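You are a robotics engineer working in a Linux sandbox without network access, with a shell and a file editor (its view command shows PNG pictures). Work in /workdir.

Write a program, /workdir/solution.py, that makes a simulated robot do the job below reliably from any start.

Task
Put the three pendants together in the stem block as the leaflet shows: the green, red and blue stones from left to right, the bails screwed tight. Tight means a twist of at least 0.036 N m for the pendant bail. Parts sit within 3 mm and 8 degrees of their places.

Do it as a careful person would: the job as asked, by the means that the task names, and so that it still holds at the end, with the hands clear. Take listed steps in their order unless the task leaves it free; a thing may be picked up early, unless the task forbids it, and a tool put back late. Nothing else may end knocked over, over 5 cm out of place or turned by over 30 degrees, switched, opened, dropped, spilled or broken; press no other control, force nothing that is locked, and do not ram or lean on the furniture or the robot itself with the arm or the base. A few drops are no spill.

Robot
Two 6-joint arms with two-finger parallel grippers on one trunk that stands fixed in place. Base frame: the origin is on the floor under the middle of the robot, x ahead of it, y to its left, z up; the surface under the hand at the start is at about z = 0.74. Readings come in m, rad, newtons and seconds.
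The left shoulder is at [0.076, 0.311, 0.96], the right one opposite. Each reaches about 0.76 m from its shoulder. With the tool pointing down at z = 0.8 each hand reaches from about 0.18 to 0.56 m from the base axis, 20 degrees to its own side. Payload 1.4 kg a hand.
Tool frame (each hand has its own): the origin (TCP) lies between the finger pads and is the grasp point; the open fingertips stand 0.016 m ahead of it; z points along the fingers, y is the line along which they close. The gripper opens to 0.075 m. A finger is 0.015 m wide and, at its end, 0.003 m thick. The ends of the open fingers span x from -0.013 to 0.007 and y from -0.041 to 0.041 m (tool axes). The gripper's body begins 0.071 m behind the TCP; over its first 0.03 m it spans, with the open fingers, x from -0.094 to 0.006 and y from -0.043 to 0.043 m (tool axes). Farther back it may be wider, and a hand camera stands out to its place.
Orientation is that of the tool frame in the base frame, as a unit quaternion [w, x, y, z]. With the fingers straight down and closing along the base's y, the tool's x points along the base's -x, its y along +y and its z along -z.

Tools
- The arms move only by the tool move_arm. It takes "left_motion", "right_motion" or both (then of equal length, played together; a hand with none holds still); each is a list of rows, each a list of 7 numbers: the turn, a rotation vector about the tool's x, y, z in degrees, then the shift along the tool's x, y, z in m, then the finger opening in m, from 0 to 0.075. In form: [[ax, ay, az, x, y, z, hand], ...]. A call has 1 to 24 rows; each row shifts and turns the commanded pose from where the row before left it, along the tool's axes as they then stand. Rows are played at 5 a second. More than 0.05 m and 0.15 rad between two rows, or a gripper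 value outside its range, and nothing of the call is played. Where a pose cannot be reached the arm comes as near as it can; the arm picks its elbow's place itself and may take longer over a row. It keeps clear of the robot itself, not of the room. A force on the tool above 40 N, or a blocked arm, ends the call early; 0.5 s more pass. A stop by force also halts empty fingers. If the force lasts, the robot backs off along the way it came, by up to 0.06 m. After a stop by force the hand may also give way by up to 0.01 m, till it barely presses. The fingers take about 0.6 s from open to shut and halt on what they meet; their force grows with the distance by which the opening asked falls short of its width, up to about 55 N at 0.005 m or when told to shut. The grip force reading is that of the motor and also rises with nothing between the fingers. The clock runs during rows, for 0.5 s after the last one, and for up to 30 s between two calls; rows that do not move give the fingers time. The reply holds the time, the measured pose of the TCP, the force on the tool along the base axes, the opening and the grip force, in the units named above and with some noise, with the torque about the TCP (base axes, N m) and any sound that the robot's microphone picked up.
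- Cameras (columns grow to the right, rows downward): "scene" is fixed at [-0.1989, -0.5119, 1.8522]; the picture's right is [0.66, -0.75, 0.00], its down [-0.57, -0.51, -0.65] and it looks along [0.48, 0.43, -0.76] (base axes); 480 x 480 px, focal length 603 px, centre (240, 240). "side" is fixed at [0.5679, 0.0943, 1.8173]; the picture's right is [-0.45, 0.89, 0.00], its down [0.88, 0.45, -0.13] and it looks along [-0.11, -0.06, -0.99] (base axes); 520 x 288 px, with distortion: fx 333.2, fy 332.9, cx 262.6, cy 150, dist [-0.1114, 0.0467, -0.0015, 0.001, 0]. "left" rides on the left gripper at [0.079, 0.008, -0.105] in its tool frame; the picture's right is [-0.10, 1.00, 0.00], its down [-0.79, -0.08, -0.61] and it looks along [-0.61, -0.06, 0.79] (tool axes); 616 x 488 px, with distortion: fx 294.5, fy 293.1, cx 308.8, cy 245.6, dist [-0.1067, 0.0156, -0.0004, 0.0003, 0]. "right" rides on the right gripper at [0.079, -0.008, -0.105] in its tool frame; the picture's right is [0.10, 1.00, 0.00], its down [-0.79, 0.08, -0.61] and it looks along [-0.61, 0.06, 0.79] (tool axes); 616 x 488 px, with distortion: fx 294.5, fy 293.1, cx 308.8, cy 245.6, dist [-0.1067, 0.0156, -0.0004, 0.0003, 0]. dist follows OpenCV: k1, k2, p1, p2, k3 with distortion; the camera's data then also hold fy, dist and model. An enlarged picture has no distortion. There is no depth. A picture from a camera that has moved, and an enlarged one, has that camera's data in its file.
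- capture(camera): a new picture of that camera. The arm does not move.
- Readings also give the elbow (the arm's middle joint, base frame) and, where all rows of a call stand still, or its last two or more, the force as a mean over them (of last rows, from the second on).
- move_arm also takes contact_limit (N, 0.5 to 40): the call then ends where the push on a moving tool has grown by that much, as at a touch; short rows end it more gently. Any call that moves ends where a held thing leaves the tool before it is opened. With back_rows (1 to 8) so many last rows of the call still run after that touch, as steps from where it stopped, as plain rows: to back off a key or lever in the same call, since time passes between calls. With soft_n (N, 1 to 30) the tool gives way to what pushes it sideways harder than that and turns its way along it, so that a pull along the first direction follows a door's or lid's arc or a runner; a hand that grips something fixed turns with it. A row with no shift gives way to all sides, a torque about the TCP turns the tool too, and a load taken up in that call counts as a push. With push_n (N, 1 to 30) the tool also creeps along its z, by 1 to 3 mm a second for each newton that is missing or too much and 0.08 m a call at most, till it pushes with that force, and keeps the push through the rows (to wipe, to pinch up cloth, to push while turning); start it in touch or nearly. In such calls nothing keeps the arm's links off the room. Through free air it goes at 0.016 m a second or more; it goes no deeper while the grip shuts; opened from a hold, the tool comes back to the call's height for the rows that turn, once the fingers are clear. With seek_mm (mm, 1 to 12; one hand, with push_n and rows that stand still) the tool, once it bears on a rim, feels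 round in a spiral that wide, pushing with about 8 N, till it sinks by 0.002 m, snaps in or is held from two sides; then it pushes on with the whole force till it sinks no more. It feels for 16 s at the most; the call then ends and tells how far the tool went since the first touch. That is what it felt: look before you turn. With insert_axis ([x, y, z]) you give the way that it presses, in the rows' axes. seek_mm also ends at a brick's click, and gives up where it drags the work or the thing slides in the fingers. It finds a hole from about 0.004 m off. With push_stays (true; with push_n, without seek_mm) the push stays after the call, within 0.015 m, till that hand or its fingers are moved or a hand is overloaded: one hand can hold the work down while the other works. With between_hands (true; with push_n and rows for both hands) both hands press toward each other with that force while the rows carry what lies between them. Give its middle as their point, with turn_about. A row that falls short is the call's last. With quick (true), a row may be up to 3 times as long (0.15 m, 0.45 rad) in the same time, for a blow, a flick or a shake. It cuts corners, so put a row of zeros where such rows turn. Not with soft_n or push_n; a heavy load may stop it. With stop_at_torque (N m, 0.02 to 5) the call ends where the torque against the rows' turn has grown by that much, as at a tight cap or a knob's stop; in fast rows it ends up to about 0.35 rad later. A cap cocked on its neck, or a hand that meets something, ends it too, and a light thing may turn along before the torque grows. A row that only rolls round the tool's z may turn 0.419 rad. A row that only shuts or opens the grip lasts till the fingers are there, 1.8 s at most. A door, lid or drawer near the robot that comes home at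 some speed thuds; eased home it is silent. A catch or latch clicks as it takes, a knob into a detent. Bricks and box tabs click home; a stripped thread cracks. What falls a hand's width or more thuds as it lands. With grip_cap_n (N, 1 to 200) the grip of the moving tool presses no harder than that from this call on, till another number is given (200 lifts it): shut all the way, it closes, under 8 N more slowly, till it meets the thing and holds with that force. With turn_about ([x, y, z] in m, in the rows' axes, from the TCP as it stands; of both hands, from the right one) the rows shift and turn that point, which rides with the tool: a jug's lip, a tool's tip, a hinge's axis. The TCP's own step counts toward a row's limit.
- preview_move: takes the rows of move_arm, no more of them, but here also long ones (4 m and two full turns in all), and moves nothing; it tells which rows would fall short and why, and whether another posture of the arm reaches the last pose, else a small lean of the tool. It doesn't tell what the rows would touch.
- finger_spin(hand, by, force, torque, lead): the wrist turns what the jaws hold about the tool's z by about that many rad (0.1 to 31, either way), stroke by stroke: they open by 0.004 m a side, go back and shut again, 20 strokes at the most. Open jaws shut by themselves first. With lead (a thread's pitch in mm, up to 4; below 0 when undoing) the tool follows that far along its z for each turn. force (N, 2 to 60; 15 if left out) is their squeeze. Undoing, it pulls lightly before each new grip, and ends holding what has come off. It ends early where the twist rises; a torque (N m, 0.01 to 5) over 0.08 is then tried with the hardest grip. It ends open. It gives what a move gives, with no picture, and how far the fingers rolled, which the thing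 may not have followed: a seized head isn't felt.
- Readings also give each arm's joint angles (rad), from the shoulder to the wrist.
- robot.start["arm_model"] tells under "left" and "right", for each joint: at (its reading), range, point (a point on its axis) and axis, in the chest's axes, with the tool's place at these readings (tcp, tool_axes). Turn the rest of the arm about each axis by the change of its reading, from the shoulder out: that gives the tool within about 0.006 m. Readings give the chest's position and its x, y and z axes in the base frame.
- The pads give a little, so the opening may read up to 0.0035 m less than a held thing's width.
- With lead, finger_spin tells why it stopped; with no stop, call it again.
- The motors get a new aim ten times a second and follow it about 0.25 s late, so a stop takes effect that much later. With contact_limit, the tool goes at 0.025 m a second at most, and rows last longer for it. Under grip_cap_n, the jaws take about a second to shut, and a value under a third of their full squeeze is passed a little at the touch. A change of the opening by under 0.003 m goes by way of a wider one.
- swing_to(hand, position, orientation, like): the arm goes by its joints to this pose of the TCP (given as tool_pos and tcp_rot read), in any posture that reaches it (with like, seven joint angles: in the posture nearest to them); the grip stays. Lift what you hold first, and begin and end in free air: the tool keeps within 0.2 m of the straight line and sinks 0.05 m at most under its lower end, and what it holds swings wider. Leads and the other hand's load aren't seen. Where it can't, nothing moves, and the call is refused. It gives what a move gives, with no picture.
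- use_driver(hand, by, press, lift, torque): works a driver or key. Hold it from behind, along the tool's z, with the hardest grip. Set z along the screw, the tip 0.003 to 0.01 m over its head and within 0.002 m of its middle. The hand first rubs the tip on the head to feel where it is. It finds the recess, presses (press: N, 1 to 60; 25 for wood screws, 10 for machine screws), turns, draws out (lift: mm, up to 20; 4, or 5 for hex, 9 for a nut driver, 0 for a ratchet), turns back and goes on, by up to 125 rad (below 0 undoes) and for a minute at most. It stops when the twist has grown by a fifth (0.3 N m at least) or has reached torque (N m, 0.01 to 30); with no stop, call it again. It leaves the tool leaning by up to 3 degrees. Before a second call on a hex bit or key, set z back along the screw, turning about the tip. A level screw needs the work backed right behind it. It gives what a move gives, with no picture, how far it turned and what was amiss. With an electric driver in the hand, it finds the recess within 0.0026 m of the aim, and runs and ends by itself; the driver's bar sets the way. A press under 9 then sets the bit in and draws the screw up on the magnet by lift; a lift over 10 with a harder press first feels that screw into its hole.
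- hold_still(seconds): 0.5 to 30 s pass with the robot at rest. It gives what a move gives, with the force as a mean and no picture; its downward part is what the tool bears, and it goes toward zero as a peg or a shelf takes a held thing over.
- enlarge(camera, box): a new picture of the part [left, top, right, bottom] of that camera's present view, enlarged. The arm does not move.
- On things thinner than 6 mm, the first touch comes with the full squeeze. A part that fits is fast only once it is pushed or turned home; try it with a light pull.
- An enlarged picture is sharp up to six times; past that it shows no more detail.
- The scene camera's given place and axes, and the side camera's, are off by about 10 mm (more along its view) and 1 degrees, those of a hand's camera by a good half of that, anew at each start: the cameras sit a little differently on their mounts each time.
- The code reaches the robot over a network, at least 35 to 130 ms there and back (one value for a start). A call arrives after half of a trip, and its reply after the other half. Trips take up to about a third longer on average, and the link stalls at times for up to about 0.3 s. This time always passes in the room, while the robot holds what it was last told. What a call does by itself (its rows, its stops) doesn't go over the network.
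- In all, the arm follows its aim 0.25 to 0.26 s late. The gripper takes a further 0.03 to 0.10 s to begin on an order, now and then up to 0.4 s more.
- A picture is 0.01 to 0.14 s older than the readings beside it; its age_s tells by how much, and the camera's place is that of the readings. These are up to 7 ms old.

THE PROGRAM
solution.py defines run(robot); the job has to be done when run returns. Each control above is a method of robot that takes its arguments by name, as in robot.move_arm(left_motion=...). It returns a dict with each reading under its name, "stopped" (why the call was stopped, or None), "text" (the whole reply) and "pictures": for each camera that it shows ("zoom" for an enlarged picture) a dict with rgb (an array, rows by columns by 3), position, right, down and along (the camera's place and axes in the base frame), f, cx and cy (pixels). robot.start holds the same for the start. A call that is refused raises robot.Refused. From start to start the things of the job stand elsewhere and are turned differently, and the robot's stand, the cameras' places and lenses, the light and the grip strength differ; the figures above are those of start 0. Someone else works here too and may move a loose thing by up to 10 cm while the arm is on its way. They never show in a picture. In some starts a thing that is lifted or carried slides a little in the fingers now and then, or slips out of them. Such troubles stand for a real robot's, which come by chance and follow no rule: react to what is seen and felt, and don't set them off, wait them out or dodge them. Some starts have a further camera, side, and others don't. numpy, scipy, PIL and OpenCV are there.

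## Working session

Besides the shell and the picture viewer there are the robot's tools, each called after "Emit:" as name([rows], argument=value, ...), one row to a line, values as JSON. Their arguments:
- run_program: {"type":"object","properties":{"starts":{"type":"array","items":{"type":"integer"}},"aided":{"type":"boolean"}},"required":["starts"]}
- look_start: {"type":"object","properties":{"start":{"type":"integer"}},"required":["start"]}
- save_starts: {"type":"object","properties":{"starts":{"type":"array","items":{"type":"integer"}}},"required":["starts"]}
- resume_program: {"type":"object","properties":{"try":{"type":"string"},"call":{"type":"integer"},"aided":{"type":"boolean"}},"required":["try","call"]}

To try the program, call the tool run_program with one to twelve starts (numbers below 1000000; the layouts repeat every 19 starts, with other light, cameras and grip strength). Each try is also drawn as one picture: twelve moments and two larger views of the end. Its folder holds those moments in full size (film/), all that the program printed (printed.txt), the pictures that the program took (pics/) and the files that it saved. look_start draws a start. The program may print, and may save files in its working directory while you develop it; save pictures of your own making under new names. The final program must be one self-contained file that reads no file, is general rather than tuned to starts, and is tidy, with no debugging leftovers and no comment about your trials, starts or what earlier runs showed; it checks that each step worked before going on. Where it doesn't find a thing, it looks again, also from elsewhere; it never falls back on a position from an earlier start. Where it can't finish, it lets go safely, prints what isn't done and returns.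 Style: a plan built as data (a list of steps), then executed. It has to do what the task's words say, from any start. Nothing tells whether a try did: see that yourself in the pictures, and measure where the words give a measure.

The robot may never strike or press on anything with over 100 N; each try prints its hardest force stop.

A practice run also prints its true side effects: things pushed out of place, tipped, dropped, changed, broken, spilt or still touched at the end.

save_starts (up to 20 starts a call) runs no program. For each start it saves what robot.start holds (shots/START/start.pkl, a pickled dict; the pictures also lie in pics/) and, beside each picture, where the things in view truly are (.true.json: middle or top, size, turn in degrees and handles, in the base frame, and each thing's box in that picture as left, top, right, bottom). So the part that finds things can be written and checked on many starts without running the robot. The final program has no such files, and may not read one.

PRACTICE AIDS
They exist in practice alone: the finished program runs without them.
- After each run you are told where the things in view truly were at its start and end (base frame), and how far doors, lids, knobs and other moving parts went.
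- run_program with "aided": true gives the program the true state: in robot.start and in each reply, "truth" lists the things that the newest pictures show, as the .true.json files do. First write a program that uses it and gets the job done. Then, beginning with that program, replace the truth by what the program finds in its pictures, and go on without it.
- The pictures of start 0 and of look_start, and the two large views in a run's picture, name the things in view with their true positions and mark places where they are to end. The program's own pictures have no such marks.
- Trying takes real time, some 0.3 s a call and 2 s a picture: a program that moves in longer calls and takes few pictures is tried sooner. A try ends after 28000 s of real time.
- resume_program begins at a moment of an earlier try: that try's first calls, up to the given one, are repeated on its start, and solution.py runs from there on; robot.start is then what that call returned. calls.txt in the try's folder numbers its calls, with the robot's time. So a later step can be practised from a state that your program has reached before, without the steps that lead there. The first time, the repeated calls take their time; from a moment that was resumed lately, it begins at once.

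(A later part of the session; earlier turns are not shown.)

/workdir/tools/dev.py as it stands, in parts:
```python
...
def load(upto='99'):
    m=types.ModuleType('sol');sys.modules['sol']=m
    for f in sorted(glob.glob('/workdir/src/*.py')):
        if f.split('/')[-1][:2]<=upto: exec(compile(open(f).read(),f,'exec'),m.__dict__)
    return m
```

```bash
cd /workdir && cat src/30_vision.py src/40_belief.py
```

```text
# ---------------------------------------------------------------- fitting a shape to a picture

class Cone:
    """The rays from the camera that meet a convex solid."""

    def __init__(self, points):
        rays = unit(points)
        middle = unit(rays.mean(0))
        across = unit(np.cross(middle, X if abs(middle[0]) < .8 else Y))
        flat = rays @ np.c_[across, np.cross(middle, across)] / np.maximum(rays @ middle, .02)[:, None]
        self.starts = points[cv2.convexHull((1e3 * flat).astype(np.float32), returnPoints=False)[:, 0]]
        self.ends = np.roll(self.starts, -1, 0)
        self.normals = unit(np.cross(self.ends, self.starts))
        self.distance = norm(points.mean(0))

    def covers(self, points, margin):
        return (unit(points) @ self.normals.T < margin).all(-1)

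    def border(self, spacing):
        """Evenly spread points of the outline, with its outward normals in the picture."""
        marks = np.r_[0, np.cumsum(norm(unit(self.ends) - unit(self.starts)))]
        at = np.interp(np.arange(spacing / 2, marks[-1], spacing), marks, np.arange(len(marks)))
        edge = np.minimum(at.astype(int), len(self.starts) - 1)
        points = self.starts[edge] + (at - edge)[:, None] * (self.ends - self.starts)[edge]
        return points, unit(self.normals[edge, :2])


@dataclass
class Fit:
    frame: np.ndarray        # the shape's pose in the camera frame
    information: np.ndarray  # what the picture tells about a nudge of that pose
    pull: np.ndarray         # the information times the nudge that the picture alone asks for
    support: float           # the share of the outline that lies on an edge
    surprise: float          # the distance from the expected pose, in standard deviations


class View:
    """An undistorted picture from a hand camera, with the arm's readings at that moment."""

    def __init__(self, picture, side, reading):
        self.side, self.reading = side, reading
        self.rgb = np.asarray(picture["rgb"], np.float32)
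        self.size = np.array(self.rgb.shape[1::-1])
        self.focal, self.centre = picture["f"], np.array([picture["cx"], picture["cy"]]) - .5
        red, green, blue = np.moveaxis(np.log(self.rgb + 12), 2, 0)
        self.tones = np.dstack([(red + green + blue) / 3, 2.5 * (red - green), 2.5 * (blue - green)])

    def project(self, points):
        return points[..., :2] / np.maximum(points[..., 2:], 1e-4) * self.focal + self.centre

    def rays(self, pixels):
        flat = (np.asarray(pixels) - self.centre) / self.focal
        return np.concatenate([flat, np.ones_like(flat[..., :1])], -1)

    def shows(self, points, border=5):
        pixels = self.project(points)
        return (points[..., 2] > .02) & ((pixels > border) & (pixels < self.size - 1 - border)).all(-1)

    @staticmethod
    def sample(image, pixels):
        return cv2.remap(image, pixels.astype(np.float32), None, cv2.INTER_LINEAR, borderMode=cv2.BORDER_REPLICATE)

    def outline(self, shape, frame, hidden, most=160):
        """The visible points of a shape's edges in the camera frame, their normals, and which are silhouette."""
        eye = inverse(frame)[:3, 3]
        marks = [m for m in shape.upper_marks if unit(eye - m.mean(0))[2] > .15]
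        marks += [m for m in shape.lower_marks if unit(eye - m.mean(0))[2] < -.15]
        solids = [Cone(carry(frame, solid)) for solid in shape.solids]
        pieces = []
        for cone in solids + [Cone(carry(frame, mark)) for mark in marks]:
            points, normals = cone.border(3 / self.focal)
            keep, outer = self.shows(points), cone in solids
            inside = np.zeros(len(points), bool)
            for other in solids:
                if other is not cone:
                    inside |= other.covers(points, -.5 / self.focal)
            keep &= ~inside if outer else inside
            pieces.append(np.c_[points, normals, np.full(len(points), outer)][keep])
        found = np.concatenate(pieces)
        found = found[~hidden(found[:, :3])]
        found = found[np.linspace(0, len(found) - 1, min(most, len(found))).astype(int)]
        return found[:, :3], found[:, 3:5], found[:, 5] > 0

    def motion(self, points, frame):
        """How the points move in the picture with a nudge of the frame."""
        flat = np.concatenate([np.broadcast_to(np.eye(2), (len(points), 2, 2)),
                               -(points[:, :2] / points[:, 2:])[..., None]], 2) * (self.focal / points[:, 2, None, None])
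        return np.concatenate([flat, np.cross((points - frame[:3, 3])[:, None], flat)], 2)

    def nearest_edges(self, pixels, normals, reach):
        """For each pixel, the way along its normal to the best edge, and whether there is one."""
        ways = np.arange(-np.ceil(reach) - 3, np.ceil(reach) + 3.1, .5)
        lines = pixels[:, None] + ways[:, None] * normals[:, None]
        along = (normals[:, ::-1] * (1, -1))[:, None]
        colours = sum(self.sample(self.rgb, lines + k * along) for k in (-2, -1, 0, 1, 2)) / 5
        slope = 2 * norm(gaussian_filter1d(colours, 1.6, axis=1, order=1))
        before, here, after = slope[:, 5:-7], slope[:, 6:-6], slope[:, 7:-5]
        peaks = (here >= before) & (here > after) & (here > 2 + .02 * colours[:, 6:-6].mean(2))
        best = np.arange(len(pixels)), (peaks * np.sqrt(here) * np.exp(-(ways[6:-6] / reach) ** 2)).argmax(1)
        fine = .25 * (before - after)[best] / np.minimum((before - 2 * here + after)[best], -1e-6)
        return ways[6:-6][best[1]] + np.clip(fine, -.25, .25), peaks[best]

    def contrast(self, shape, pixels, normals, outer, width):
        """How well each of several outlines, given by their pixels, parts unlike tones."""
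        tones = cv2.GaussianBlur(self.tones, None, max(.8, width / 2))
        step = self.sample(tones, pixels - width * normals) - self.sample(tones, pixels + width * normals)
        change = norm(step)
        if shape.cue is not None:
            change = np.where(outer, step @ unit(np.array(shape.cue)), change * (width < 2.5) / 2)
        return (change / (np.abs(change) + .25)).mean(-1)

    def search(self, shape, frame, root, hidden, count=900):
        """The best pose among those that the belief allows, by a cloud of guesses that narrows."""
        guesses = 1.4 * RANDOM.standard_normal((count, 6))
        best, width = np.zeros(6), None
        for _ in range(9):
            at = nudged(frame, root @ best)
            points, normals, outer = self.outline(shape, at, hidden, 90)
            if len(points) < 8:
                break
            motion = self.motion(points, at) @ root
            across = np.einsum("pi,pij->pj", normals, motion)
            width = max(1.2, min(12.0, np.sqrt((across ** 2).sum(1).mean()) / 2.5) if width is None else width / 1.6)
            pixels = self.project(points) + ((guesses - best) @ motion.reshape(-1, 6).T).reshape(count, -1, 2)
            merit = self.contrast(shape, pixels, normals, outer, width) - .002 * norm(guesses) ** 2
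            leaders = guesses[np.argsort(-merit)[:count // 30]]
            settled = width == 1.2 and np.abs(across @ (leaders[0] - best)).mean() < 1
            best = leaders[0]
            if settled:
                break
            spread = np.linalg.cholesky(np.linalg.inv(2 * np.eye(6) + 3 * across.T @ across / len(points) / width ** 2))
            guesses = np.repeat(leaders, 30, 0) + RANDOM.standard_normal((count, 6)) @ spread.T
            guesses[::30] = leaders
        return best

    def fit(self, shape, frame, covariance, hidden):
        """Fit a shape that is expected at a pose with some covariance; None if too little of it is in view."""
        values, vectors = np.linalg.eigh(covariance)
        root = vectors * np.sqrt(np.maximum(values, 1e-14))
        guess = self.search(shape, frame, root, hidden)
        for reach in (3.5, 2.5, 2.0):
            at = nudged(frame, root @ guess)
            points, normals, _ = self.outline(shape, at, hidden)
            if len(points) < 12:
                return None
            scatter = np.hypot(.35, .08 * MM * self.focal / points[:, 2])
            ways, found = self.nearest_edges(self.project(points), normals, reach * max(1, 1.5 * scatter.mean()))
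            across = np.einsum("pi,pij->pj", normals, self.motion(points, at))
            slopes, change = across @ root, np.zeros(6)
            for softness in (4, 3, 2, 1.5, 1.5):
                misses = (ways - slopes @ change) / scatter
                weights = found / (1 + (misses / softness) ** 2) ** 2 / scatter ** 2 * min(1, 40 / len(points))
                change = np.linalg.solve(np.eye(6) + slopes.T * weights @ slopes, slopes.T @ (weights * ways) - guess)
            guess = guess + change
        misses = ways - slopes @ change
        return Fit(nudged(frame, root @ guess), across.T * weights @ across, across.T @ (weights * misses),
                   np.mean(found & (np.abs(misses) < 2.5 * scatter)), norm(guess))


# ---------------------------------------------------------------- what is where

@dataclass
class Reading:
    """An arm as its motors tell it."""
    joints: np.ndarray
    lead: np.ndarray  # how far the commanded angles are ahead of the read ones
    opening: float

    def gains(self):
        """How offsets, sag, lag and slack add to the read angles."""
        return np.hstack([np.eye(6), np.diag(gravity_torques(self.joints)),
                          np.diag(np.clip(self.lead, -.01, .01)), np.eye(6)])


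def spread(shift, turn):
    """Standard deviations of a pose, from mm and degrees (one value, or one for each axis)."""
    return np.r_[np.broadcast_to(shift, 3) * MM, np.broadcast_to(turn, 3) * DEG]


SLACK = np.array([1.6, .8, 1.0, 1.3, 1.5, 2.0]) * 1e-3
JOINT_ERRORS = np.r_[np.zeros(6), 0, .0007, .0005, .005, .011, 0, -.5, -.08, 0, 0, -.15, -.05, np.zeros(6)]
JOINT_SPREAD = np.r_[.012, .02, .02, .07, .05, .05, 0, .001, .002, .005, .006, .01, np.full(6, .1), SLACK]


class Belief:
    """A Kalman filter over the arms' joint errors and over poses that hang from one another."""

    def __init__(self):
        self.values, self.parents, self.slots, self.readings = {}, {}, {}, {}
        self.covariance = np.zeros((0, 0))

    def put(self, name, value, deviations, parent=None):
        """Set an entry anew, forgetting what was known of it."""
        if name not in self.slots:
            size = len(self.covariance)
            self.slots[name] = np.arange(size, size + len(deviations))
            self.covariance = np.pad(self.covariance, (0, len(deviations)))
        self.values[name], self.parents[name] = value, parent
        self.covariance[self.slots[name]] = self.covariance[:, self.slots[name]] = 0
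        self.loosen(name, deviations)

    def loosen(self, name, deviations):
        self.covariance[self.slots[name], self.slots[name]] += deviations ** 2

    def read(self, side, reading):
        """Take an arm's new reading; a joint that has moved has new slack."""
        name = side, "joints"
        kept = np.exp(-np.abs(reading.joints - self.readings.get(side, reading).joints) / .02 - .005)
        slack = self.slots[name][-6:]
        self.values[name] = self.values[name] * np.r_[np.ones(18), kept]
        self.covariance[slack] *= kept[:, None]
        self.covariance[:, slack] *= kept
        self.covariance[slack, slack] += (1 - kept ** 2) * SLACK ** 2
        self.readings[side] = reading

    def trace(self, name):
        """An entry's pose in the world, and the twist of that pose for each unknown."""
        if name is None:
            return np.eye(4), np.zeros((6, len(self.covariance)))
        frame, twists = self.trace(self.parents[name])
        value = self.values[name]
        if value.ndim == 1:
            reading = self.readings[name[0]]
            gains = reading.gains()
            tool, origins, turns = chain(reading.joints + gains @ value)
            axes = np.einsum("jab,jb->ja", turns, AXES) @ frame[:3, :3].T
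            twists[:, self.slots[name]] = np.c_[np.cross(carry(frame, origins), axes), axes].T @ gains
            return frame @ tool, twists
        axes, frame = frame[:3, :3], frame @ value
        twists[:, self.slots[name]] = np.block([[axes, cross_matrix(frame[:3, 3]) @ axes], [np.zeros((3, 3)), axes]])
        return frame, twists

    def frame(self, name):
        return self.trace(name)[0]

    def relative(self, name, viewer):
        """An entry's pose in the viewer's frame, and the nudge of that pose for each unknown."""
        (frame, twists), (eye, eye_twists) = self.trace(name), self.trace(viewer)
        shift, turn = np.split(twists - eye_twists, 2)
        return inverse(eye) @ frame, np.r_[eye[:3, :3].T @ (shift - cross_matrix(frame[:3, 3]) @ turn), eye[:3, :3].T @ turn]

    def expect(self, name, viewer):
        frame, slopes = self.relative(name, viewer)
        return frame, slopes @ self.covariance @ slopes.T

    def absorb(self, name, viewer, fit):
        """Take in a fitted pose."""
        start, change = dict(self.values), np.zeros(len(self.covariance))
        for _ in range(3):
            frame, slopes = self.relative(name, viewer)
            shared = self.covariance @ slopes.T
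            gain = shared @ np.linalg.inv(np.eye(6) + fit.information @ slopes @ shared)
            change = gain @ (fit.information @ (gap(fit.frame, frame) + slopes @ change) + fit.pull)
            for key, value in start.items():
                step = change[self.slots[key]]
                self.values[key] = value + step if value.ndim == 1 else nudged(value, step)
        self.covariance = self.covariance - gain @ fit.information @ shared.T
        self.covariance = (self.covariance + self.covariance.T) / 2


def arm_base(side):
    return pose((.06, .3 * SIDES[side], .96))


def camera_mount(side):
    along, right = unit(np.array([-.6091, -.0598 * SIDES[side], .7909])), np.array([-.0977 * SIDES[side], .9952, 0])
    right = unit(right - along * (right @ along))
    return pose((.0792, .0076 * SIDES[side], -.1047), np.c_[right, np.cross(along, right), along])
```

```bash
cd /workdir && cat src/50_scene.py tmp/surv.py tmp/collect.py tools/dev.py tools/mont.py tools/lay.py
```

```text
GRID_STEP = 2 * MM
GRID = np.stack(np.meshgrid(np.arange(.17, .8, GRID_STEP), np.arange(-.62, .62, GRID_STEP), indexing="ij"), -1)
WOOD_TINT, GREY_TINT = np.array([.7, -.47]), np.array([.2, .33])
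STONE_TINTS = {"green": np.array([-1.3, -.45]), "red": np.array([2.2, -.25]), "blue": np.array([-.1, 1.7])}


class Scene(Belief):
    """The belief about the arms and the things, and how pictures bear on it."""

    def __init__(self):
        super().__init__()
        self.shapes, self.table_tints = {}, {}
        self.doubt_arms()

    def doubt_arms(self):
        """Give the arms' errors their full uncertainty, keeping the present estimates."""
        for side in SIDES:
            parent = None
            for link, value, deviations in (("base", arm_base(side), spread((14, 8, 4), (.4, 1, .1))),
                                            ("joints", JOINT_ERRORS, JOINT_SPREAD),
                                            ("tool", np.eye(4), spread(.5, .15)),
                                            ("camera", camera_mount(side), spread(6, .45))):
                self.put((side, link), self.values.get((side, link), value), deviations, parent)
                parent = side, link

    def add(self, name, shape, frame, deviations, parent=None):
        self.shapes[name] = shape
        self.put(name, frame, deviations, parent)

    def camera(self, view):
        """Go to the moment of a view; gives the name of its camera."""
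        if self.readings.get(view.side) is not view.reading:
            self.read(view.side, view.reading)
        return view.side, "camera"

    def hider(self, view, others=()):
        """A test for points in the camera frame that lie behind the hand or the other things."""
        world = inverse(self.frame(self.camera(view)))
        tool = inverse(self.values[view.side, "camera"])
        hand = [Cone(carry(tool, solid)) for solid in finger_solids(view.reading.opening) + [HAND_BODY]]
        frames = {name: world @ self.frame(name) for name in others}
        things = [Cone(carry(frame, solid)) for name, frame in frames.items() if view.shows(frame[:3, 3], -200)
                  for solid in self.shapes[name].solids]

        def hidden(points):
            covered = np.any([cone.covers(points, .004 + 2 / view.focal) for cone in hand], 0)
            for cone in things:
                covered |= cone.covers(points, 2 / view.focal) & (norm(points) > cone.distance)
            return covered
        return hidden

    def see(self, view, name, least=.55):
        """Fit a thing in a view and take the result in; tells whether it was there."""
        camera = self.camera(view)
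        others = [other for other, shape in self.shapes.items() if other != name and shape.cue is None]
        fit = view.fit(self.shapes[name], *self.expect(name, camera), self.hider(view, others))
        self.last_fit = fit
        if fit is None or fit.support < least or fit.surprise > 5:
            return False
        self.absorb(name, camera, fit)
        return True

    def see_fingers(self, view):
        """Find how the camera sits on the hand from the fingers' outline."""
        names = (view.side, "tool"), self.camera(view)
        frame, covariance = self.expect(*names)
        fit = view.fit(Shape(finger_solids(view.reading.opening), cue=(-1, .5, .5)), frame, covariance,
                       lambda points: carry(inverse(frame), points)[:, 2] < -.035)
        self.last_fit = fit
        if fit is None or fit.support < .65:
            return False
        self.absorb(*names, fit)
        return True

    def top_view(self, view, height):
        """A view's tones on the grid at some height, relative to the table's, and where it shows the grid."""
        eye = self.frame(self.camera(view))
        points = carry(inverse(eye), np.dstack([GRID, np.full(GRID.shape[:2], height)]))
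        shown = view.shows(points) & (norm(points) < 2 * (eye[2, 3] - height))
        shown[shown] = ~self.hider(view)(points[shown])
        tones = view.sample(cv2.GaussianBlur(view.tones, None, 1), view.project(points))
        seen = tones[shown]
        table = np.median(seen[seen[:, 1] < np.percentile(seen[:, 1], 15) + .15], 0)
        self.table_tints.setdefault(view.side, table[1:])
        return tones - table, shown

    def find_slab(self, views, tint, length, width, allowed=True):
        """The level pose of the rectangle (mm) that best matches a tint in the views, and how well."""
        votes, counts = np.zeros((2, *GRID.shape[:2]), np.float32)
        for view in views:
            tones, shown = self.top_view(view, TABLE + .01)
            votes += shown * np.where((norm(tones[..., 1:] - tint) < .5 * norm(tint)) & (tones[..., 0] < .9), 1, -1)
            counts += shown
        best = -np.inf, None
        window = GRID[:161, :161] - GRID[80, 80]
        for yaw in np.arange(-180, 0, 5) * DEG:
            beyond = (np.abs(window @ rot(yaw * Z)[:2, :2]) - np.array([length, width]) * MM / 2).max(-1)
            inner, outer = beyond < 0, (beyond > .005) & (beyond < .025)
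            match = cv2.filter2D(votes / np.maximum(counts, 1), -1, inner / inner.sum() - .5 * outer / outer.sum(),
                                 borderType=cv2.BORDER_CONSTANT) * allowed
            if match.max() > best[0]:
                best = match.max(), level_pose(*GRID.reshape(-1, 2)[match.argmax()], TABLE, yaw)
        return best[::-1]

    def blobs(self, view):
        """Unknown things in a view that are neither table nor wood: (colour or "metal", place, area)."""
        eye = self.frame(self.camera(view))
        pixels = np.stack(np.meshgrid(*[np.arange(0, n, 2.0) for n in view.size]), -1)
        rays = view.rays(pixels)
        falls = -rays @ eye[2, :3]
        points = rays * ((eye[2, 3] - TABLE - .01) / np.maximum(falls, 1e-3))[..., None]
        places = carry(eye, points)
        shown = (falls > .45 * norm(rays)) & ((places[..., :2] > GRID[0, 0]) & (places[..., :2] < GRID[-1, -1])).all(-1)
        tones = cv2.GaussianBlur(view.tones, None, max(.8, .6 * MM * view.focal / (eye[2, 3] - TABLE)))[::2, ::2]
        known = [name for name, shape in self.shapes.items() if not shape.fixtures]
        shown[shown] = ~self.hider(view, known)(2 * points[shown])
        tints = tones[..., 1:] - self.table_tints[view.side]
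        off_ground = tints - np.clip(tints @ WOOD_TINT / (WOOD_TINT @ WOOD_TINT), 0, 1.4)[..., None] * WOOD_TINT
        masks = {colour: (norm(tints - tint) < .6 * norm(tint)) | ((unit(tints) @ unit(tint) > .93) & (norm(tints) > norm(tint)))
                 for colour, tint in STONE_TINTS.items()}
        masks = {colour: mask & (norm(off_ground) > .45) for colour, mask in masks.items()}
        stones = cv2.dilate(np.any(list(masks.values()), 0).astype(np.uint8), np.ones((7, 7))) > 0
        masks["metal"] = (off_ground @ unit(GREY_TINT) > .17) & ~stones
        areas = (2 * points[..., 2] / view.focal) ** 2 / norm(rays)
        found = []
        for label, mask in masks.items():
            count, numbers = cv2.connectedComponents(cv2.dilate((mask & shown).astype(np.uint8), np.ones((3, 3))))
            for number in range(1, count):
                blob = (numbers == number) & mask & shown
                if 25 * MM ** 2 < areas[blob].sum() < 1600 * MM ** 2:
                    found.append((label, places[blob].mean(0), areas[blob].sum()))
        return found

import sys;sys.path.insert(0,'tools')
from dev import *
S=load('50');globals().update({k:v for k,v in S.__dict__.items() if not k.startswith('__')})
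def draw(v,items,k=2):
    im=cv2.resize(v.rgb.astype(np.uint8),None,fx=k,fy=k,interpolation=cv2.INTER_CUBIC)
    for pts,col in items:
        for u in v.project(pts): cv2.circle(im,tuple(np.round(((u+.5)*k-.5)*16).astype(int).tolist()),16,col,-1,cv2.LINE_AA,4)
    return im
def mkview(e):
    h=e['h'];c=e['c'];cam=pose(c['position'],Rotation.from_matrix(np.c_[c['right'],c['down'],c['along']]).as_matrix())
    a=solve_joints(inverse(arm_base(h))@cam@inverse(camera_mount(h)))
    T=e['T'] if 'T' in e else pose(e['p'],e['R'])
    v=View(c,h,Reading(a,solve_joints(inverse(arm_base(h))@T)-a,e['r'][h+'_gripper_width']));v.tag=e['tag'];return v
def survey(st,use=range(11),verbose=True):
    s0,L=pickle.load(open(f'runs/012_start{st}/log.pkl','rb'))
    sc=Scene();F=[mkview(e) for e in L if e['tag']=='finger' and e['r'][e['h']+'_gripper_width']>.07]
    W=[mkview(e) for e in L if e['tag'] in [f'wide{k}' for k in use]]
    def rep(ok): f=sc.last_fit;return '  --  ' if f is None else f"{f.support*100:3.0f}{'/' if ok else '!'}{f.surprise:.1f}"
    out=[rep(sc.see_fingers(v)) for v in F]
    for h in SIDES:
        V=[v for v in W if v.side==h]
        T,q=sc.find_slab(V[:1],WOOD_TINT,220,200,GRID[...,1]*SIDES[h]>.08);sc.add(h+' board',BOARDS[h],T,spread((25,25,0),(0,0,8)))
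        out+=['\n',h,f'{q:.2f}']+[rep(sc.see(v,h+' board')) for v in V]
    T,q=sc.find_slab(W,GREY_TINT,220,58);sc.add('block',BLOCK,T,spread((5,5,0),(0,0,3)));out+=[f'\nblock {q:.2f}']
    sc.doubt_arms()
    for n in sc.shapes: sc.put(n,sc.values[n],spread((25,25,0),(0,0,8)))
    for v in F: sc.see_fingers(v)
    for h in SIDES:
        r=[[rep(sc.see(v,n)) for n in (h+' board','block',[k for k in SIDES if k!=h][0]+' board')] for v in W if v.side==h]
        for k in range(3): out+=['\n  ']+[x[k] for x in r]
    if verbose: print('==',st,*out)
    return sc,L,W
if __name__=='__main__':
  for st in map(int,sys.argv[1:]):
    t=time.time();sc,L,W=survey(st)
    T=truth(st);b=[t for t in T if 'block' in t['name']][0]
    print(' ',[(n,(sc.values[n][:2,3]*1e3).round(0).tolist(),round(yaw_of(sc.values[n])/DEG,1)) for n in sc.shapes],b['centre'],b['yaw'],round(time.time()-t,1))
    for h in SIDES: print(' ',(sc.values[h,'joints'][:12]*1e3).round(0),sc.values[h,'joints'][12:18],gap(sc.values[h,'base'],arm_base(h))*1e3,sc.values[h,'tool'][:3,3]*1e3)
import pickle
LOG=[]
def base(h): return pose((.06,.3*SIDES[h],.96))
def swing(robot,h,T):
    q=Rotation.from_matrix(T[:3,:3]).as_quat()
    return robot.swing_to(hand=h,position=T[:3,3].tolist(),orientation=q[[3,0,1,2]].tolist())
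def aim(h,x,y,d,tilt,lean,roll):
    s=SIDES[h];R=hand_axes(np.arctan2(s*y-.3*s,x-.06),tilt*DEG,s*lean*DEG,s*roll*DEG)
    return pose(np.array([x,s*y,.75])-d*R[:,2],R)
POSES=[(.53,.28,.32,25,0,0),(.53,.27,.2,10,25,70),(.53,.27,.2,30,-25,-70),(.44,.25,.12,0,0,0),(.48,.02,.3,30,0,0),(.46,.05,.18,20,-20,60),(.44,.06,.17,20,15,-60),
  (.38,.3,.25,10,0,0),(.34,.05,.24,12,0,0),(.64,.3,.25,35,0,0),(.6,.04,.25,40,0,0)]
def run(robot):
    try:
        for h in SIDES:
            T=pose((.25,.42*SIDES[h],.95),hand_axes(.5*SIDES[h]));swing(robot,h,T)
        for h in SIDES:
            def pic(box,tag):
                LOG.append(dict(h=h,tag=tag,T=T,r=r,box=box,c=robot.enlarge(camera=h,box=box)['pictures']['zoom']))
            T=pose((.26,.3*SIDES[h],.84),hand_axes(0,-20*DEG));r=swing(robot,h,T)
            pic([169,105,449,327],'finger')
            r=robot.move_arm(**{h+'_motion':[[0]*6+[.02]]});pic([209,140,409,298],'finger')
            r=robot.move_arm(**{h+'_motion':[[0]*6+[.075]]})
            for k,p in enumerate(POSES):
                T=aim(h,*p)
                try: r=swing(robot,h,T)
                except robot.Refused as e: print(h,k,e);continue
                time.sleep(.3)
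                pic([0,0,616,488],f'wide{k}')
                if k in(0,4,7,8,9,10):
                    for u in(20,185,350): pic([u,20,u+246,215],f'tile{k}')
            T=pose((.25,.42*SIDES[h],.95),hand_axes(.5*SIDES[h]));swing(robot,h,T)
    finally: pickle.dump((robot.start,LOG),open('log.pkl','wb'))
import glob,sys,pickle,json,types
sys.path[:0]=['/workdir/tools']
from mont import mont
from lay import truth
import numpy as np
np.set_printoptions(precision=2,suppress=True,linewidth=200)
def load(upto='99'):
    m=types.ModuleType('sol');sys.modules['sol']=m
    for f in sorted(glob.glob('/workdir/src/*.py')):
        if f.split('/')[-1][:2]<=upto: exec(compile(open(f).read(),f,'exec'),m.__dict__)
    return m
import sys
from PIL import Image, ImageDraw
def mont(files,out,cols=3,w=None,label=True):
    ims=[Image.open(f).convert('RGB') if isinstance(f,str) else (f if isinstance(f,Image.Image) else Image.fromarray(f)) for f in files]
    if w: ims=[i.resize((w,int(i.height*w/i.width)),Image.LANCZOS) for i in ims]
    W=max(i.width for i in ims);H=max(i.height for i in ims)
    rows=(len(ims)+cols-1)//cols
    o=Image.new('RGB',(W*min(cols,len(ims)),H*rows))
    d=ImageDraw.Draw(o)
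    for k,i in enumerate(ims):
        o.paste(i,((k%cols)*W,(k//cols)*H))
        if label and isinstance(files[k],str): d.text(((k%cols)*W+3,(k//cols)*H+3),'/'.join(files[k].split('/')[-3:]),fill=(255,255,0))
    o.save(out)
if __name__=='__main__':
    mont(sys.argv[4:],sys.argv[1],int(sys.argv[2]),int(sys.argv[3]) or None)
import json,glob,pickle,sys
def truth(s):
    T={}
    for f in sorted(glob.glob(f'shots/{s}/pics/*.true.json')):
        for t in json.load(open(f))['things']:
            T[(t['name'],tuple(t['centre']))]=t
    return list(T.values())
if __name__=='__main__':
  for s in map(int,sys.argv[1:]):
    T=truth(s);d=pickle.load(open(f'shots/{s}/start.pkl','rb'))
    print('==',s,len(T),d['left_tool_pos'],d['right_tool_pos'],d['chest position'],d['pictures']['scene']['position'])
    for n in ['stem block','pendant stem','pierced dome','stone','bail']:
        print('  ',n,' | '.join(f"{t['name'][0] if n=='stone' else ''}{t['centre'][0]:.3f} {t['centre'][1]:.3f} {t['centre'][2]:.3f} y{t['yaw']:.0f} t{t['tilt']}" for t in T if n in t['name']), set(tuple(t['size']) for t in T if n in t['name']) if n!='pierced dome' else '')
```

View /workdir/start0/pics/000_scene.png

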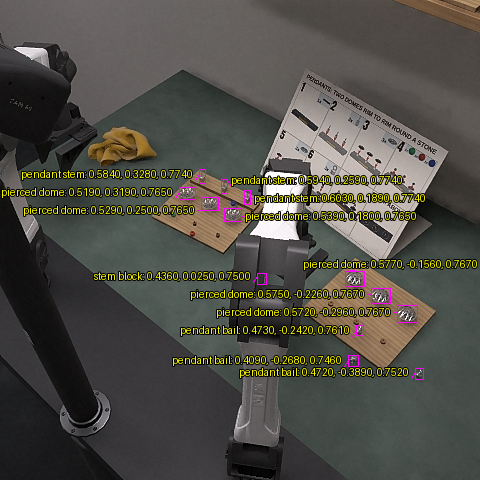

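```bash
cd /workdir && python tools/lay.py 0 1 3 && ls runs/012_start0 runs/012_start0/* | head -40; cat shots/1/pics/000_scene.true.json | head -c 2500
```

```text
== 0 16 [0.2582, 0.469, 0.9623] [0.3128, -0.1121, 0.9641] [-0.0, 0.0, 0.96] [-0.1989 -0.5119  1.8522]
   stem block 0.436 0.025 0.750 y36 t0 {(0.22, 0.055, 0.02)}
   pendant stem 0.584 0.328 0.774 y-82 t0 | 0.594 0.259 0.774 y-82 t0 | 0.603 0.189 0.774 y-82 t0 {(0.012, 0.012, 0.05)}
   pierced dome 0.519 0.319 0.765 y-82 t180 | 0.577 -0.156 0.767 y-92 t0 | 0.529 0.250 0.765 y-82 t180 | 0.575 -0.226 0.767 y-92 t0 | 0.539 0.180 0.765 y-82 t180 | 0.572 -0.296 0.767 y-92 t0 
   stone g0.450 0.300 0.755 y54 t2 | r0.436 0.220 0.755 y158 t0 | b0.577 0.213 0.755 y0 t0 {(0.013, 0.013, 0.013)}
   bail 0.473 -0.242 0.761 y63 t0 | 0.409 -0.268 0.746 y90 t89 | 0.472 -0.389 0.752 y55 t0 {(0.012, 0.012, 0.024)}
== 1 16 [0.2627, 0.4634, 1.0046] [0.2656, -0.4634, 0.9909] [-0.0001, -0.0001, 0.96] [ 0.0851 -0.4117  1.6851]
   stem block 0.535 0.009 0.750 y-118 t0 {(0.22, 0.055, 0.02)}
   pendant stem 0.595 0.340 0.774 y-90 t0 | 0.595 0.270 0.774 y-90 t0 | 0.595 0.200 0.774 y-90 t0 {(0.012, 0.012, 0.05)}
   pierced dome 0.530 0.340 0.765 y-90 t180 | 0.554 -0.198 0.767 y-98 t0 | 0.530 0.270 0.765 y-90 t180 | 0.544 -0.267 0.767 y-98 t0 | 0.530 0.200 0.765 y-90 t180 | 0.534 -0.336 0.767 y-98 t0 
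   stone g0.591 0.152 0.746 y122 t0 | r0.481 0.400 0.746 y105 t0 | b0.555 0.388 0.746 y-13 t0 {(0.013, 0.013, 0.013)}
   bail 0.506 -0.204 0.761 y8 t0 | 0.452 -0.214 0.761 y30 t0 | 0.499 -0.287 0.761 y-120 t0 {(0.012, 0.012, 0.024)}
== 3 16 [0.2414, 0.4905, 0.9617] [0.2582, -0.0918, 1.0082] [0.0, 0.0002, 0.9599] [0.3309 0.927  1.1857]
   stem block 0.541 0.055 0.750 y23 t0 {(0.22, 0.055, 0.02)}
   pendant stem 0.609 0.447 0.774 y-96 t0 | 0.602 0.377 0.774 y-96 t0 | 0.595 0.307 0.774 y-96 t0 {(0.012, 0.012, 0.05)}
   pierced dome 0.544 0.453 0.765 y-96 t180 | 0.590 -0.083 0.767 y-94 t0 | 0.537 0.384 0.765 y-96 t180 | 0.585 -0.153 0.767 y-94 t0 | 0.530 0.314 0.765 y-96 t180 | 0.580 -0.222 0.767 y-94 t0 
   stone g0.556 0.194 0.746 y18 t0 | r0.459 0.167 0.746 y110 t0 | b0.429 0.393 0.746 y-165 t0 {(0.013, 0.013, 0.013)}
   bail 0.369 -0.081 0.752 y131 t0 | 0.405 -0.213 0.752 y161 t0 | 0.420 -0.290 0.752 y-157 t0 {(0.012, 0.012, 0.024)}
runs/012_start0/calls.txt
runs/012_start0/film.png
runs/012_start0/log.pkl
runs/012_start0/printed.txt
runs/012_start0/solution.py

runs/012_start0:
calls.txt
film
film.png
log.pkl
pics
printed.txt
solution.py

runs/012_start0/film:
00_0s.png
01_6s.png
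02_11s.png
03_16s.png
04_21s.png
05_27s.png
06_27s.png
07_32s.png
08_37s.png
09_43s.png
10_48s.png
11_49s.png

runs/012_start0/pics:
000_left.json
000_left.png
000_right.json
000_right.png
000_scene.json
000_scene.png
000_side.json
000_side.png
004_zoom.json
004_zoom.png
{"time_s": 0.0, "things": [{"name": "stem block", "centre": [0.535, 0.009, 0.75], "size": [0.22, 0.055, 0.02], "yaw": -118.0, "tilt": 0, "foot_top_z": [0.74, 0.76], "box": [249, 159, 293, 244]}, {"name": "pendant stem", "centre": [0.595, 0.34, 0.774], "size": [0.012, 0.012, 0.05], "yaw": -90.0, "tilt": 0, "foot_top_z": [0.749, 0.799], "box": [200, 93, 207, 107]}, {"name": "pierced dome", "centre": [0.53, 0.34, 0.765], "size": [0.04, 0.04, 0.009], "yaw": -90.0, "tilt": 180, "foot_top_z": [0.761, 0.77], "box": [175, 108, 191, 120]}, {"name": "green stone bead", "centre": [0.591, 0.152, 0.746], "size": [0.013, 0.013, 0.013], "yaw": 122.0, "tilt": 0, "foot_top_z": [0.74, 0.753]}, {"name": "pierced dome", "centre": [0.554, -0.198, 0.767], "size": [0.04, 0.04, 0.009], "yaw": -98.0, "tilt": 0, "foot_top_z": [0.762, 0.771], "box": [330, 245, 349, 263]}, {"name": "pendant stem", "centre": [0.595, 0.27, 0.774], "size": [0.012, 0.012, 0.05], "yaw": -90.0, "tilt": 0, "foot_top_z": [0.749, 0.799], "box": [217, 109, 223, 123]}, {"name": "pierced dome", "centre": [0.53, 0.27, 0.765], "size": [0.04, 0.04, 0.009], "yaw": -90.0, "tilt": 180, "foot_top_z": [0.761, 0.77], "box": [192, 123, 208, 136]}, {"name": "red stone bead", "centre": [0.481, 0.4, 0.746], "size": [0.013, 0.013, 0.013], "yaw": 105.0, "tilt": 0, "foot_top_z": [0.74, 0.753]}, {"name": "pierced dome", "centre": [0.544, -0.267, 0.767], "size": [0.04, 0.04, 0.009], "yaw": -98.0, "tilt": 0, "foot_top_z": [0.762, 0.771], "box": [350, 270, 370, 289]}, {"name": "pendant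 stem", "centre": [0.595, 0.2, 0.774], "size": [0.012, 0.012, 0.05], "yaw": -90.0, "tilt": 0, "foot_top_z": [0.749, 0.799], "box": [234, 125, 241, 139]}, {"name": "pierced dome", "centre": [0.53, 0.2, 0.765], "size": [0.04, 0.04, 0.009], "yaw": -90.0, "tilt": 180, "foot_top_z": [0.761, 0.77], "box": [209, 140, 225, 154]}, {"name": "blue stone bead", "centre": [0.555, 0.388, 0.746], "size": [0.013, 0.013, 0.013], "yaw": -13.0, "tilt": 0, "foot_top_z": [0.74, 0.753]}, {"name": "pierced dome", "centre": [0.534, -0.336, 0.767], "size": [0.04, 0.04, 0.009], "yaw": -98.0, "tilt": 0, "foot_top_z": [0.762, 0.771], "box": [371, 297, 391, 316]}, {"name": "pendant bail", "centre": [0.506, -0.204, 0.761], "size": [0.012, 0.012, 0.024], "yaw": 8.0, "tilt": 0, "foot_top_z": [0.749, 0.773], "box": [322, 266, 328, 274]}, {"name": "pendant bail", "centre": [0.452, -0.214, 0.761], "size": [0.012, 0.012, 0.024], "yaw": 30.0, "tilt": 0, "foot_top_z": [0.749, 0.773], "box
```

```bash
cd /workdir && ls runs/002_start0/pics runs/003_start2/pics | head -80; cat runs/011_start8/printed.txt | head -40; cat old/base0.py | head -120
```

```text
runs/002_start0/pics:
000_left.json
000_left.png
000_right.json
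000_right.png
000_scene.json
000_scene.png
000_side.json
000_side.png
001_zoom.json
001_zoom.png
002_zoom.json
002_zoom.png
003_zoom.json
003_zoom.png
004_zoom.json
004_zoom.png
005_zoom.json
005_zoom.png
006_zoom.json
006_zoom.png
007_zoom.json
007_zoom.png

runs/003_start2/pics:
000_left.json
000_left.png
000_right.json
000_right.png
000_scene.json
000_scene.png
000_side.json
000_side.png
003_left.json
003_left.png
057_zoom.json
057_zoom.png
059_zoom.json
059_zoom.png
062_zoom.json
062_zoom.png
import time, pickle
import numpy as np, cv2
from scipy.spatial.transform import Rotation as Rot
np.set_printoptions(precision=4,suppress=True,linewidth=200)
def rv(v): return cv2.Rodrigues(np.asarray(v,float))[0]
def lg(R): return Rot.from_matrix(R).as_rotvec()
def qm(q): return Rot.from_quat([q[1],q[2],q[3],q[0]]).as_matrix()
def mq(R):
    q=Rot.from_matrix(R).as_quat();return [float(q[i]) for i in (3,0,1,2)]
DOWN=np.diag([-1.,1,-1])
def Rx(a): return rv([a,0,0])
def Ry(a): return rv([0,a,0])
def Rz(a): return rv([0,0,a])
def ori(yaw,tilt=0,side=0):
    return Rz(np.radians(yaw))@Ry(-np.radians(tilt))@Rx(np.radians(side))@DOWN
SG={'left':1,'right':-1}
LINK=np.array([[.02,0,0],[0,0,.264],[.245,0,.06],[0,0,-.074],[0,0,0],[-.044,0,-.1663]])
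AX=np.eye(3)[[2,1,1,1,0,2]]
def joints(h,q):
    s=SG[h];return np.array([-s*q[0],q[1],q[3]-np.pi/2,q[4]-np.pi/2,s*(q[5]-np.pi/2),s*q[6]])
def fk(h,a,full=False):
    p=np.array([.06,.3*SG[h],.96]);R=np.eye(3);P=[];A=[];Rs=[]
    for j in range(6):
        P.append(p);A.append(R@AX[j]);R=R@rv(AX[j]*a[j]);p=p+R@LINK[j];Rs.append(R)
    return (p,R@DOWN,np.array(P),np.array(A),Rs) if full else (p,R@DOWN)
def ik(h,p,R):
    K=p-R@[.044,0,.1663]-[.06,.3*SG[h],.96]
    psi=np.arctan2(K[1],K[0])
    phi,a5,a6=Rot.from_matrix(Rz(-psi)@R@DOWN).as_euler('YXZ')
    W=Rz(-psi)@K-Ry(phi)@LINK[3]-LINK[0]
    d=np.hypot(W[0],W[2]);l1=.264;l2=np.hypot(.245,.06)
    if d>l1+l2-1e-3: return None
    a2=np.arctan2(W[0],W[2])-np.arccos((l1*l1+d*d-l2*l2)/(2*l1*d))
    a3=np.arccos((d*d-l1*l1-l2*l2)/(2*l1*l2))-np.arctan2(.245,.06)
    return np.array([psi,a2,a3,phi-a2-a3,a5,a6])
LOG=[];TXT=[]
def log(*a): TXT.append(' '.join(str(x) for x in a))
class Arm:
    def __init__(s,robot,name):
        s.r=robot;s.n=name;s.last=robot.start
        s.p=np.array(robot.start[name+'_tool_pos']);s.R=qm(robot.start[name+'_tcp_rot']);s.w=0.075
    def read(s):
        return np.array(s.last[s.n+'_tool_pos']),qm(s.last[s.n+'_tcp_rot'])
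    def note(s,k,t):
        pm,Rm=s.read();a=ik(s.n,s.p,s.R);am=joints(s.n,s.last[s.n+'_joint angles'])
        LOG.append(dict(k=k,h=s.n,p=s.p.copy(),R=s.R.copy(),w=s.w,r=s.last))
        log(s.n[0],k,f"t={s.last['t']:.1f} real {time.time()-t:.1f}",'cmd',s.p,'err',((pm-s.p)*1e3).round(1),None if a is None else ((am-a)*1e3).round(0),s.last['stopped'],s.last[s.n+'_force'],s.last[s.n+'_gripper_width'],s.last[s.n+'_grip_force'])
    def swing(s,p,R):
        t=time.time();s.last=s.r.swing_to(hand=s.n,position=[float(x) for x in p],orientation=mq(R));s.p=np.array(p,float);s.R=R;s.note('swing',t)
    def go(s,p=None,R=None,w=None,step=0.04,still=0,n=None,**kw):
        p=s.p if p is None else np.array(p,float);R=s.R if R is None else R;w=s.w if w is None else w
        if ik(s.n,p,R) is None: log('unreachable',p);return None
        a=lg(s.R.T@R)
        n=n or int(max(1,np.ceil(np.linalg.norm(p-s.p)/step),np.ceil(np.linalg.norm(a)/0.14)))
        rows=[];Rk=s.R
        for k in range(n):
            rows.append([*np.degrees(a/n),*(Rk.T@(p-s.p)/n),w]);Rk=Rk@rv(a/n)
        rows+=[[0]*6+[w]]*still
        t=time.time()
        for k in range(0,len(rows),24):
            s.last=s.r.move_arm(**{s.n+'_motion':[[float(x) for x in r] for r in rows[k:k+24]]},**kw)
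        s.p,s.R,s.w=p,R,w
        s.note('go',t)
        return s.last
    def pic(s,zoom=None,at=None,uv=(309,246),tag=''):
        if zoom is None: c=s.r.capture(camera=s.n)['pictures'][s.n]
        else:
            if at is not None:
                p,R=s.read();g=SG[s.n]
                C=np.array([[-.0975*g,.9952,0],[-.787,-.077*g,-.612],[-.609,-.0597*g,.7909]])
                x=C@(R.T@(np.array(at)-p)-[.0792,.0078*g,-.1047]);x=x[:2]/x[2];r2=x@x
                uv=x*(1-.1067*r2+.0156*r2*r2)*294+[309,246]
            c=s.r.enlarge(camera=s.n,box=[int(uv[0]-308/zoom),int(uv[1]-244/zoom),int(uv[0]+308/zoom),int(uv[1]+244/zoom)])['pictures']['zoom']
        LOG.append(dict(k='pic',h=s.n,c=c,r=s.last,tag=tag,p=s.p.copy(),R=s.R.copy()));return c
def run(robot):
    try: main(robot)
    finally:
        pickle.dump((robot.start,LOG),open('log.pkl','wb'));open('log.txt','w').write('\n'.join(TXT)+'\n')
```

```bash
cd /workdir && python tools/mont.py tmp/m.png 3 520 runs/002_start0/pics/00[1-6]_zoom.png; ls runs/010_start9/pics runs/011_start8/pics | head -100 | tr '\n' ' '
```

```text
runs/010_start9/pics: 000_left.json 000_left.png 000_right.json 000_right.png 000_scene.json 000_scene.png 000_side.json 000_side.png 003_zoom.json 003_zoom.png 005_zoom.json 005_zoom.png 008_zoom.json 008_zoom.png 010_zoom.json 010_zoom.png 012_zoom.json 012_zoom.png 014_zoom.json 014_zoom.png 017_zoom.json 017_zoom.png 019_zoom.json 019_zoom.png 021_zoom.json 021_zoom.png 023_zoom.json 023_zoom.png 025_zoom.json 025_zoom.png 028_zoom.json 028_zoom.png 030_zoom.json 030_zoom.png 032_zoom.json 032_zoom.png 034_zoom.json 034_zoom.png 037_zoom.json 037_zoom.png 039_zoom.json 039_zoom.png 041_zoom.json 041_zoom.png 043_zoom.json 043_zoom.png 045_zoom.json 045_zoom.png 048_zoom.json 048_zoom.png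 050_zoom.json 050_zoom.png 052_zoom.json 052_zoom.png 054_zoom.json 054_zoom.png 056_zoom.json 056_zoom.png 059_zoom.json 059_zoom.png 061_zoom.json 061_zoom.png 063_zoom.json 063_zoom.png 066_zoom.json 066_zoom.png 068_zoom.json 068_zoom.png 070_zoom.json 070_zoom.png 072_zoom.json 072_zoom.png 075_zoom.json 075_zoom.png 077_zoom.json 077_zoom.png 079_zoom.json 079_zoom.png 082_zoom.json 082_zoom.png 084_zoom.json 084_zoom.png 086_zoom.json 086_zoom.png 089_zoom.json 089_zoom.png 091_zoom.json 091_zoom.png 093_zoom.json 093_zoom.png 096_zoom.json 096_zoom.png 098_zoom.json 098_zoom.png 100_zoom.json 100_zoom.png 103_zoom.json 103_zoom.png 105_zoom.json 
```

View /workdir/tmp/m.png

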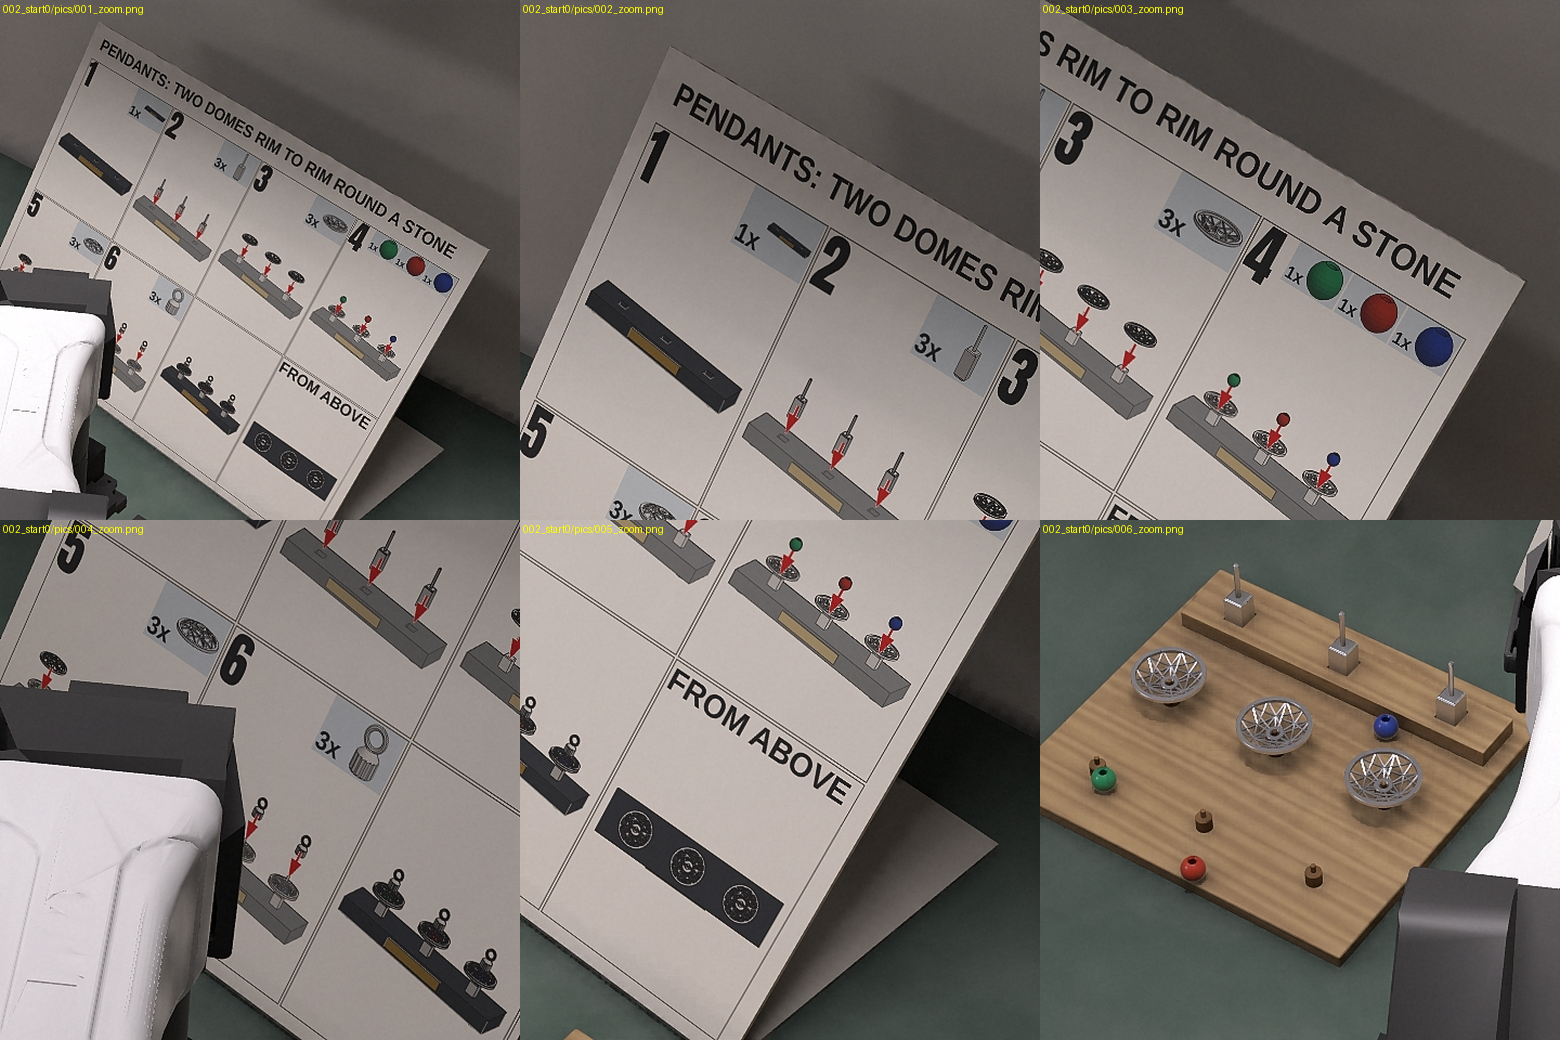

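```bash
cd /workdir && python tools/mont.py tmp/m.png 3 520 shots/0/pics/000_side.png shots/0/pics/000_left.png shots/0/pics/000_right.png shots/3/pics/000_scene.png shots/1/pics/000_scene.png shots/7/pics/000_scene.png; cat runs/012_start0/pics/004_zoom.json; cat shots/7/pics/000_left.json; python - <<'E'
import pickle
for s in (0,1,2,3,4,21,1001):
    d=pickle.load(open(f'/workdir/shots/{s}/start.pkl','rb'))
    print(s,[(k,v['rgb'].shape,v['f']) for k,v in d['pictures'].items()])
print(d['pictures']['left'].keys())
E
```

```text
{"position": [0.2229, 0.3084, 0.9674], "right": [0.0902, 0.9951, -0.0404], "down": [0.9421, -0.0721, 0.3275], "along": [0.3229, -0.0677, -0.944], "f": 615.7, "cx": 307.7, "cy": 310.5, "age_s": 0.035}{"position": [0.1884, 0.4622, 1.1258], "right": [0.0974, 0.9951, 0.0128], "down": [0.7829, -0.0846, 0.6164], "along": [0.6145, -0.05, -0.7874], "f": 294.5, "cx": 308.8, "cy": 245.6, "fy": 293.1, "dist": [-0.1067, 0.0156, -0.0004, 0.0003, 0], "model": "radial", "age_s": 0.104}0 [('scene', (480, 480, 3), 603.0), ('right', (488, 616, 3), 294.5), ('left', (488, 616, 3), 294.5), ('side', (288, 520, 3), 333.2)]
1 [('scene', (480, 480, 3), 466.0), ('right', (488, 616, 3), 294.5), ('left', (488, 616, 3), 294.5), ('side', (288, 520, 3), 302.9)]
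2 [('scene', (480, 480, 3), 531.2), ('right', (488, 616, 3), 294.5), ('left', (488, 616, 3), 294.5), ('side', (288, 520, 3), 359.9)]
3 [('scene', (480, 480, 3), 617.4), ('right', (488, 616, 3), 294.5), ('left', (488, 616, 3), 294.5), ('side', (288, 520, 3), 324.0)]
4 [('scene', (480, 480, 3), 659.4), ('right', (488, 616, 3), 294.5), ('left', (488, 616, 3), 294.5), ('side', (288, 520, 3), 333.5)]
21 [('scene', (480, 480, 3), 607.2), ('right', (488, 616, 3), 294.5), ('left', (488, 616, 3), 294.5), ('side', (288, 520, 3), 305.6)]
1001 [('scene', (480, 480, 3), 568.2), ('right', (488, 616, 3), 294.5), ('left', (488, 616, 3), 294.5), ('side', (288, 520, 3), 286.0)]
dict_keys(['position', 'right', 'down', 'along', 'f', 'cx', 'cy', 'fy', 'dist', 'model', 'age_s', 'rgb'])
```

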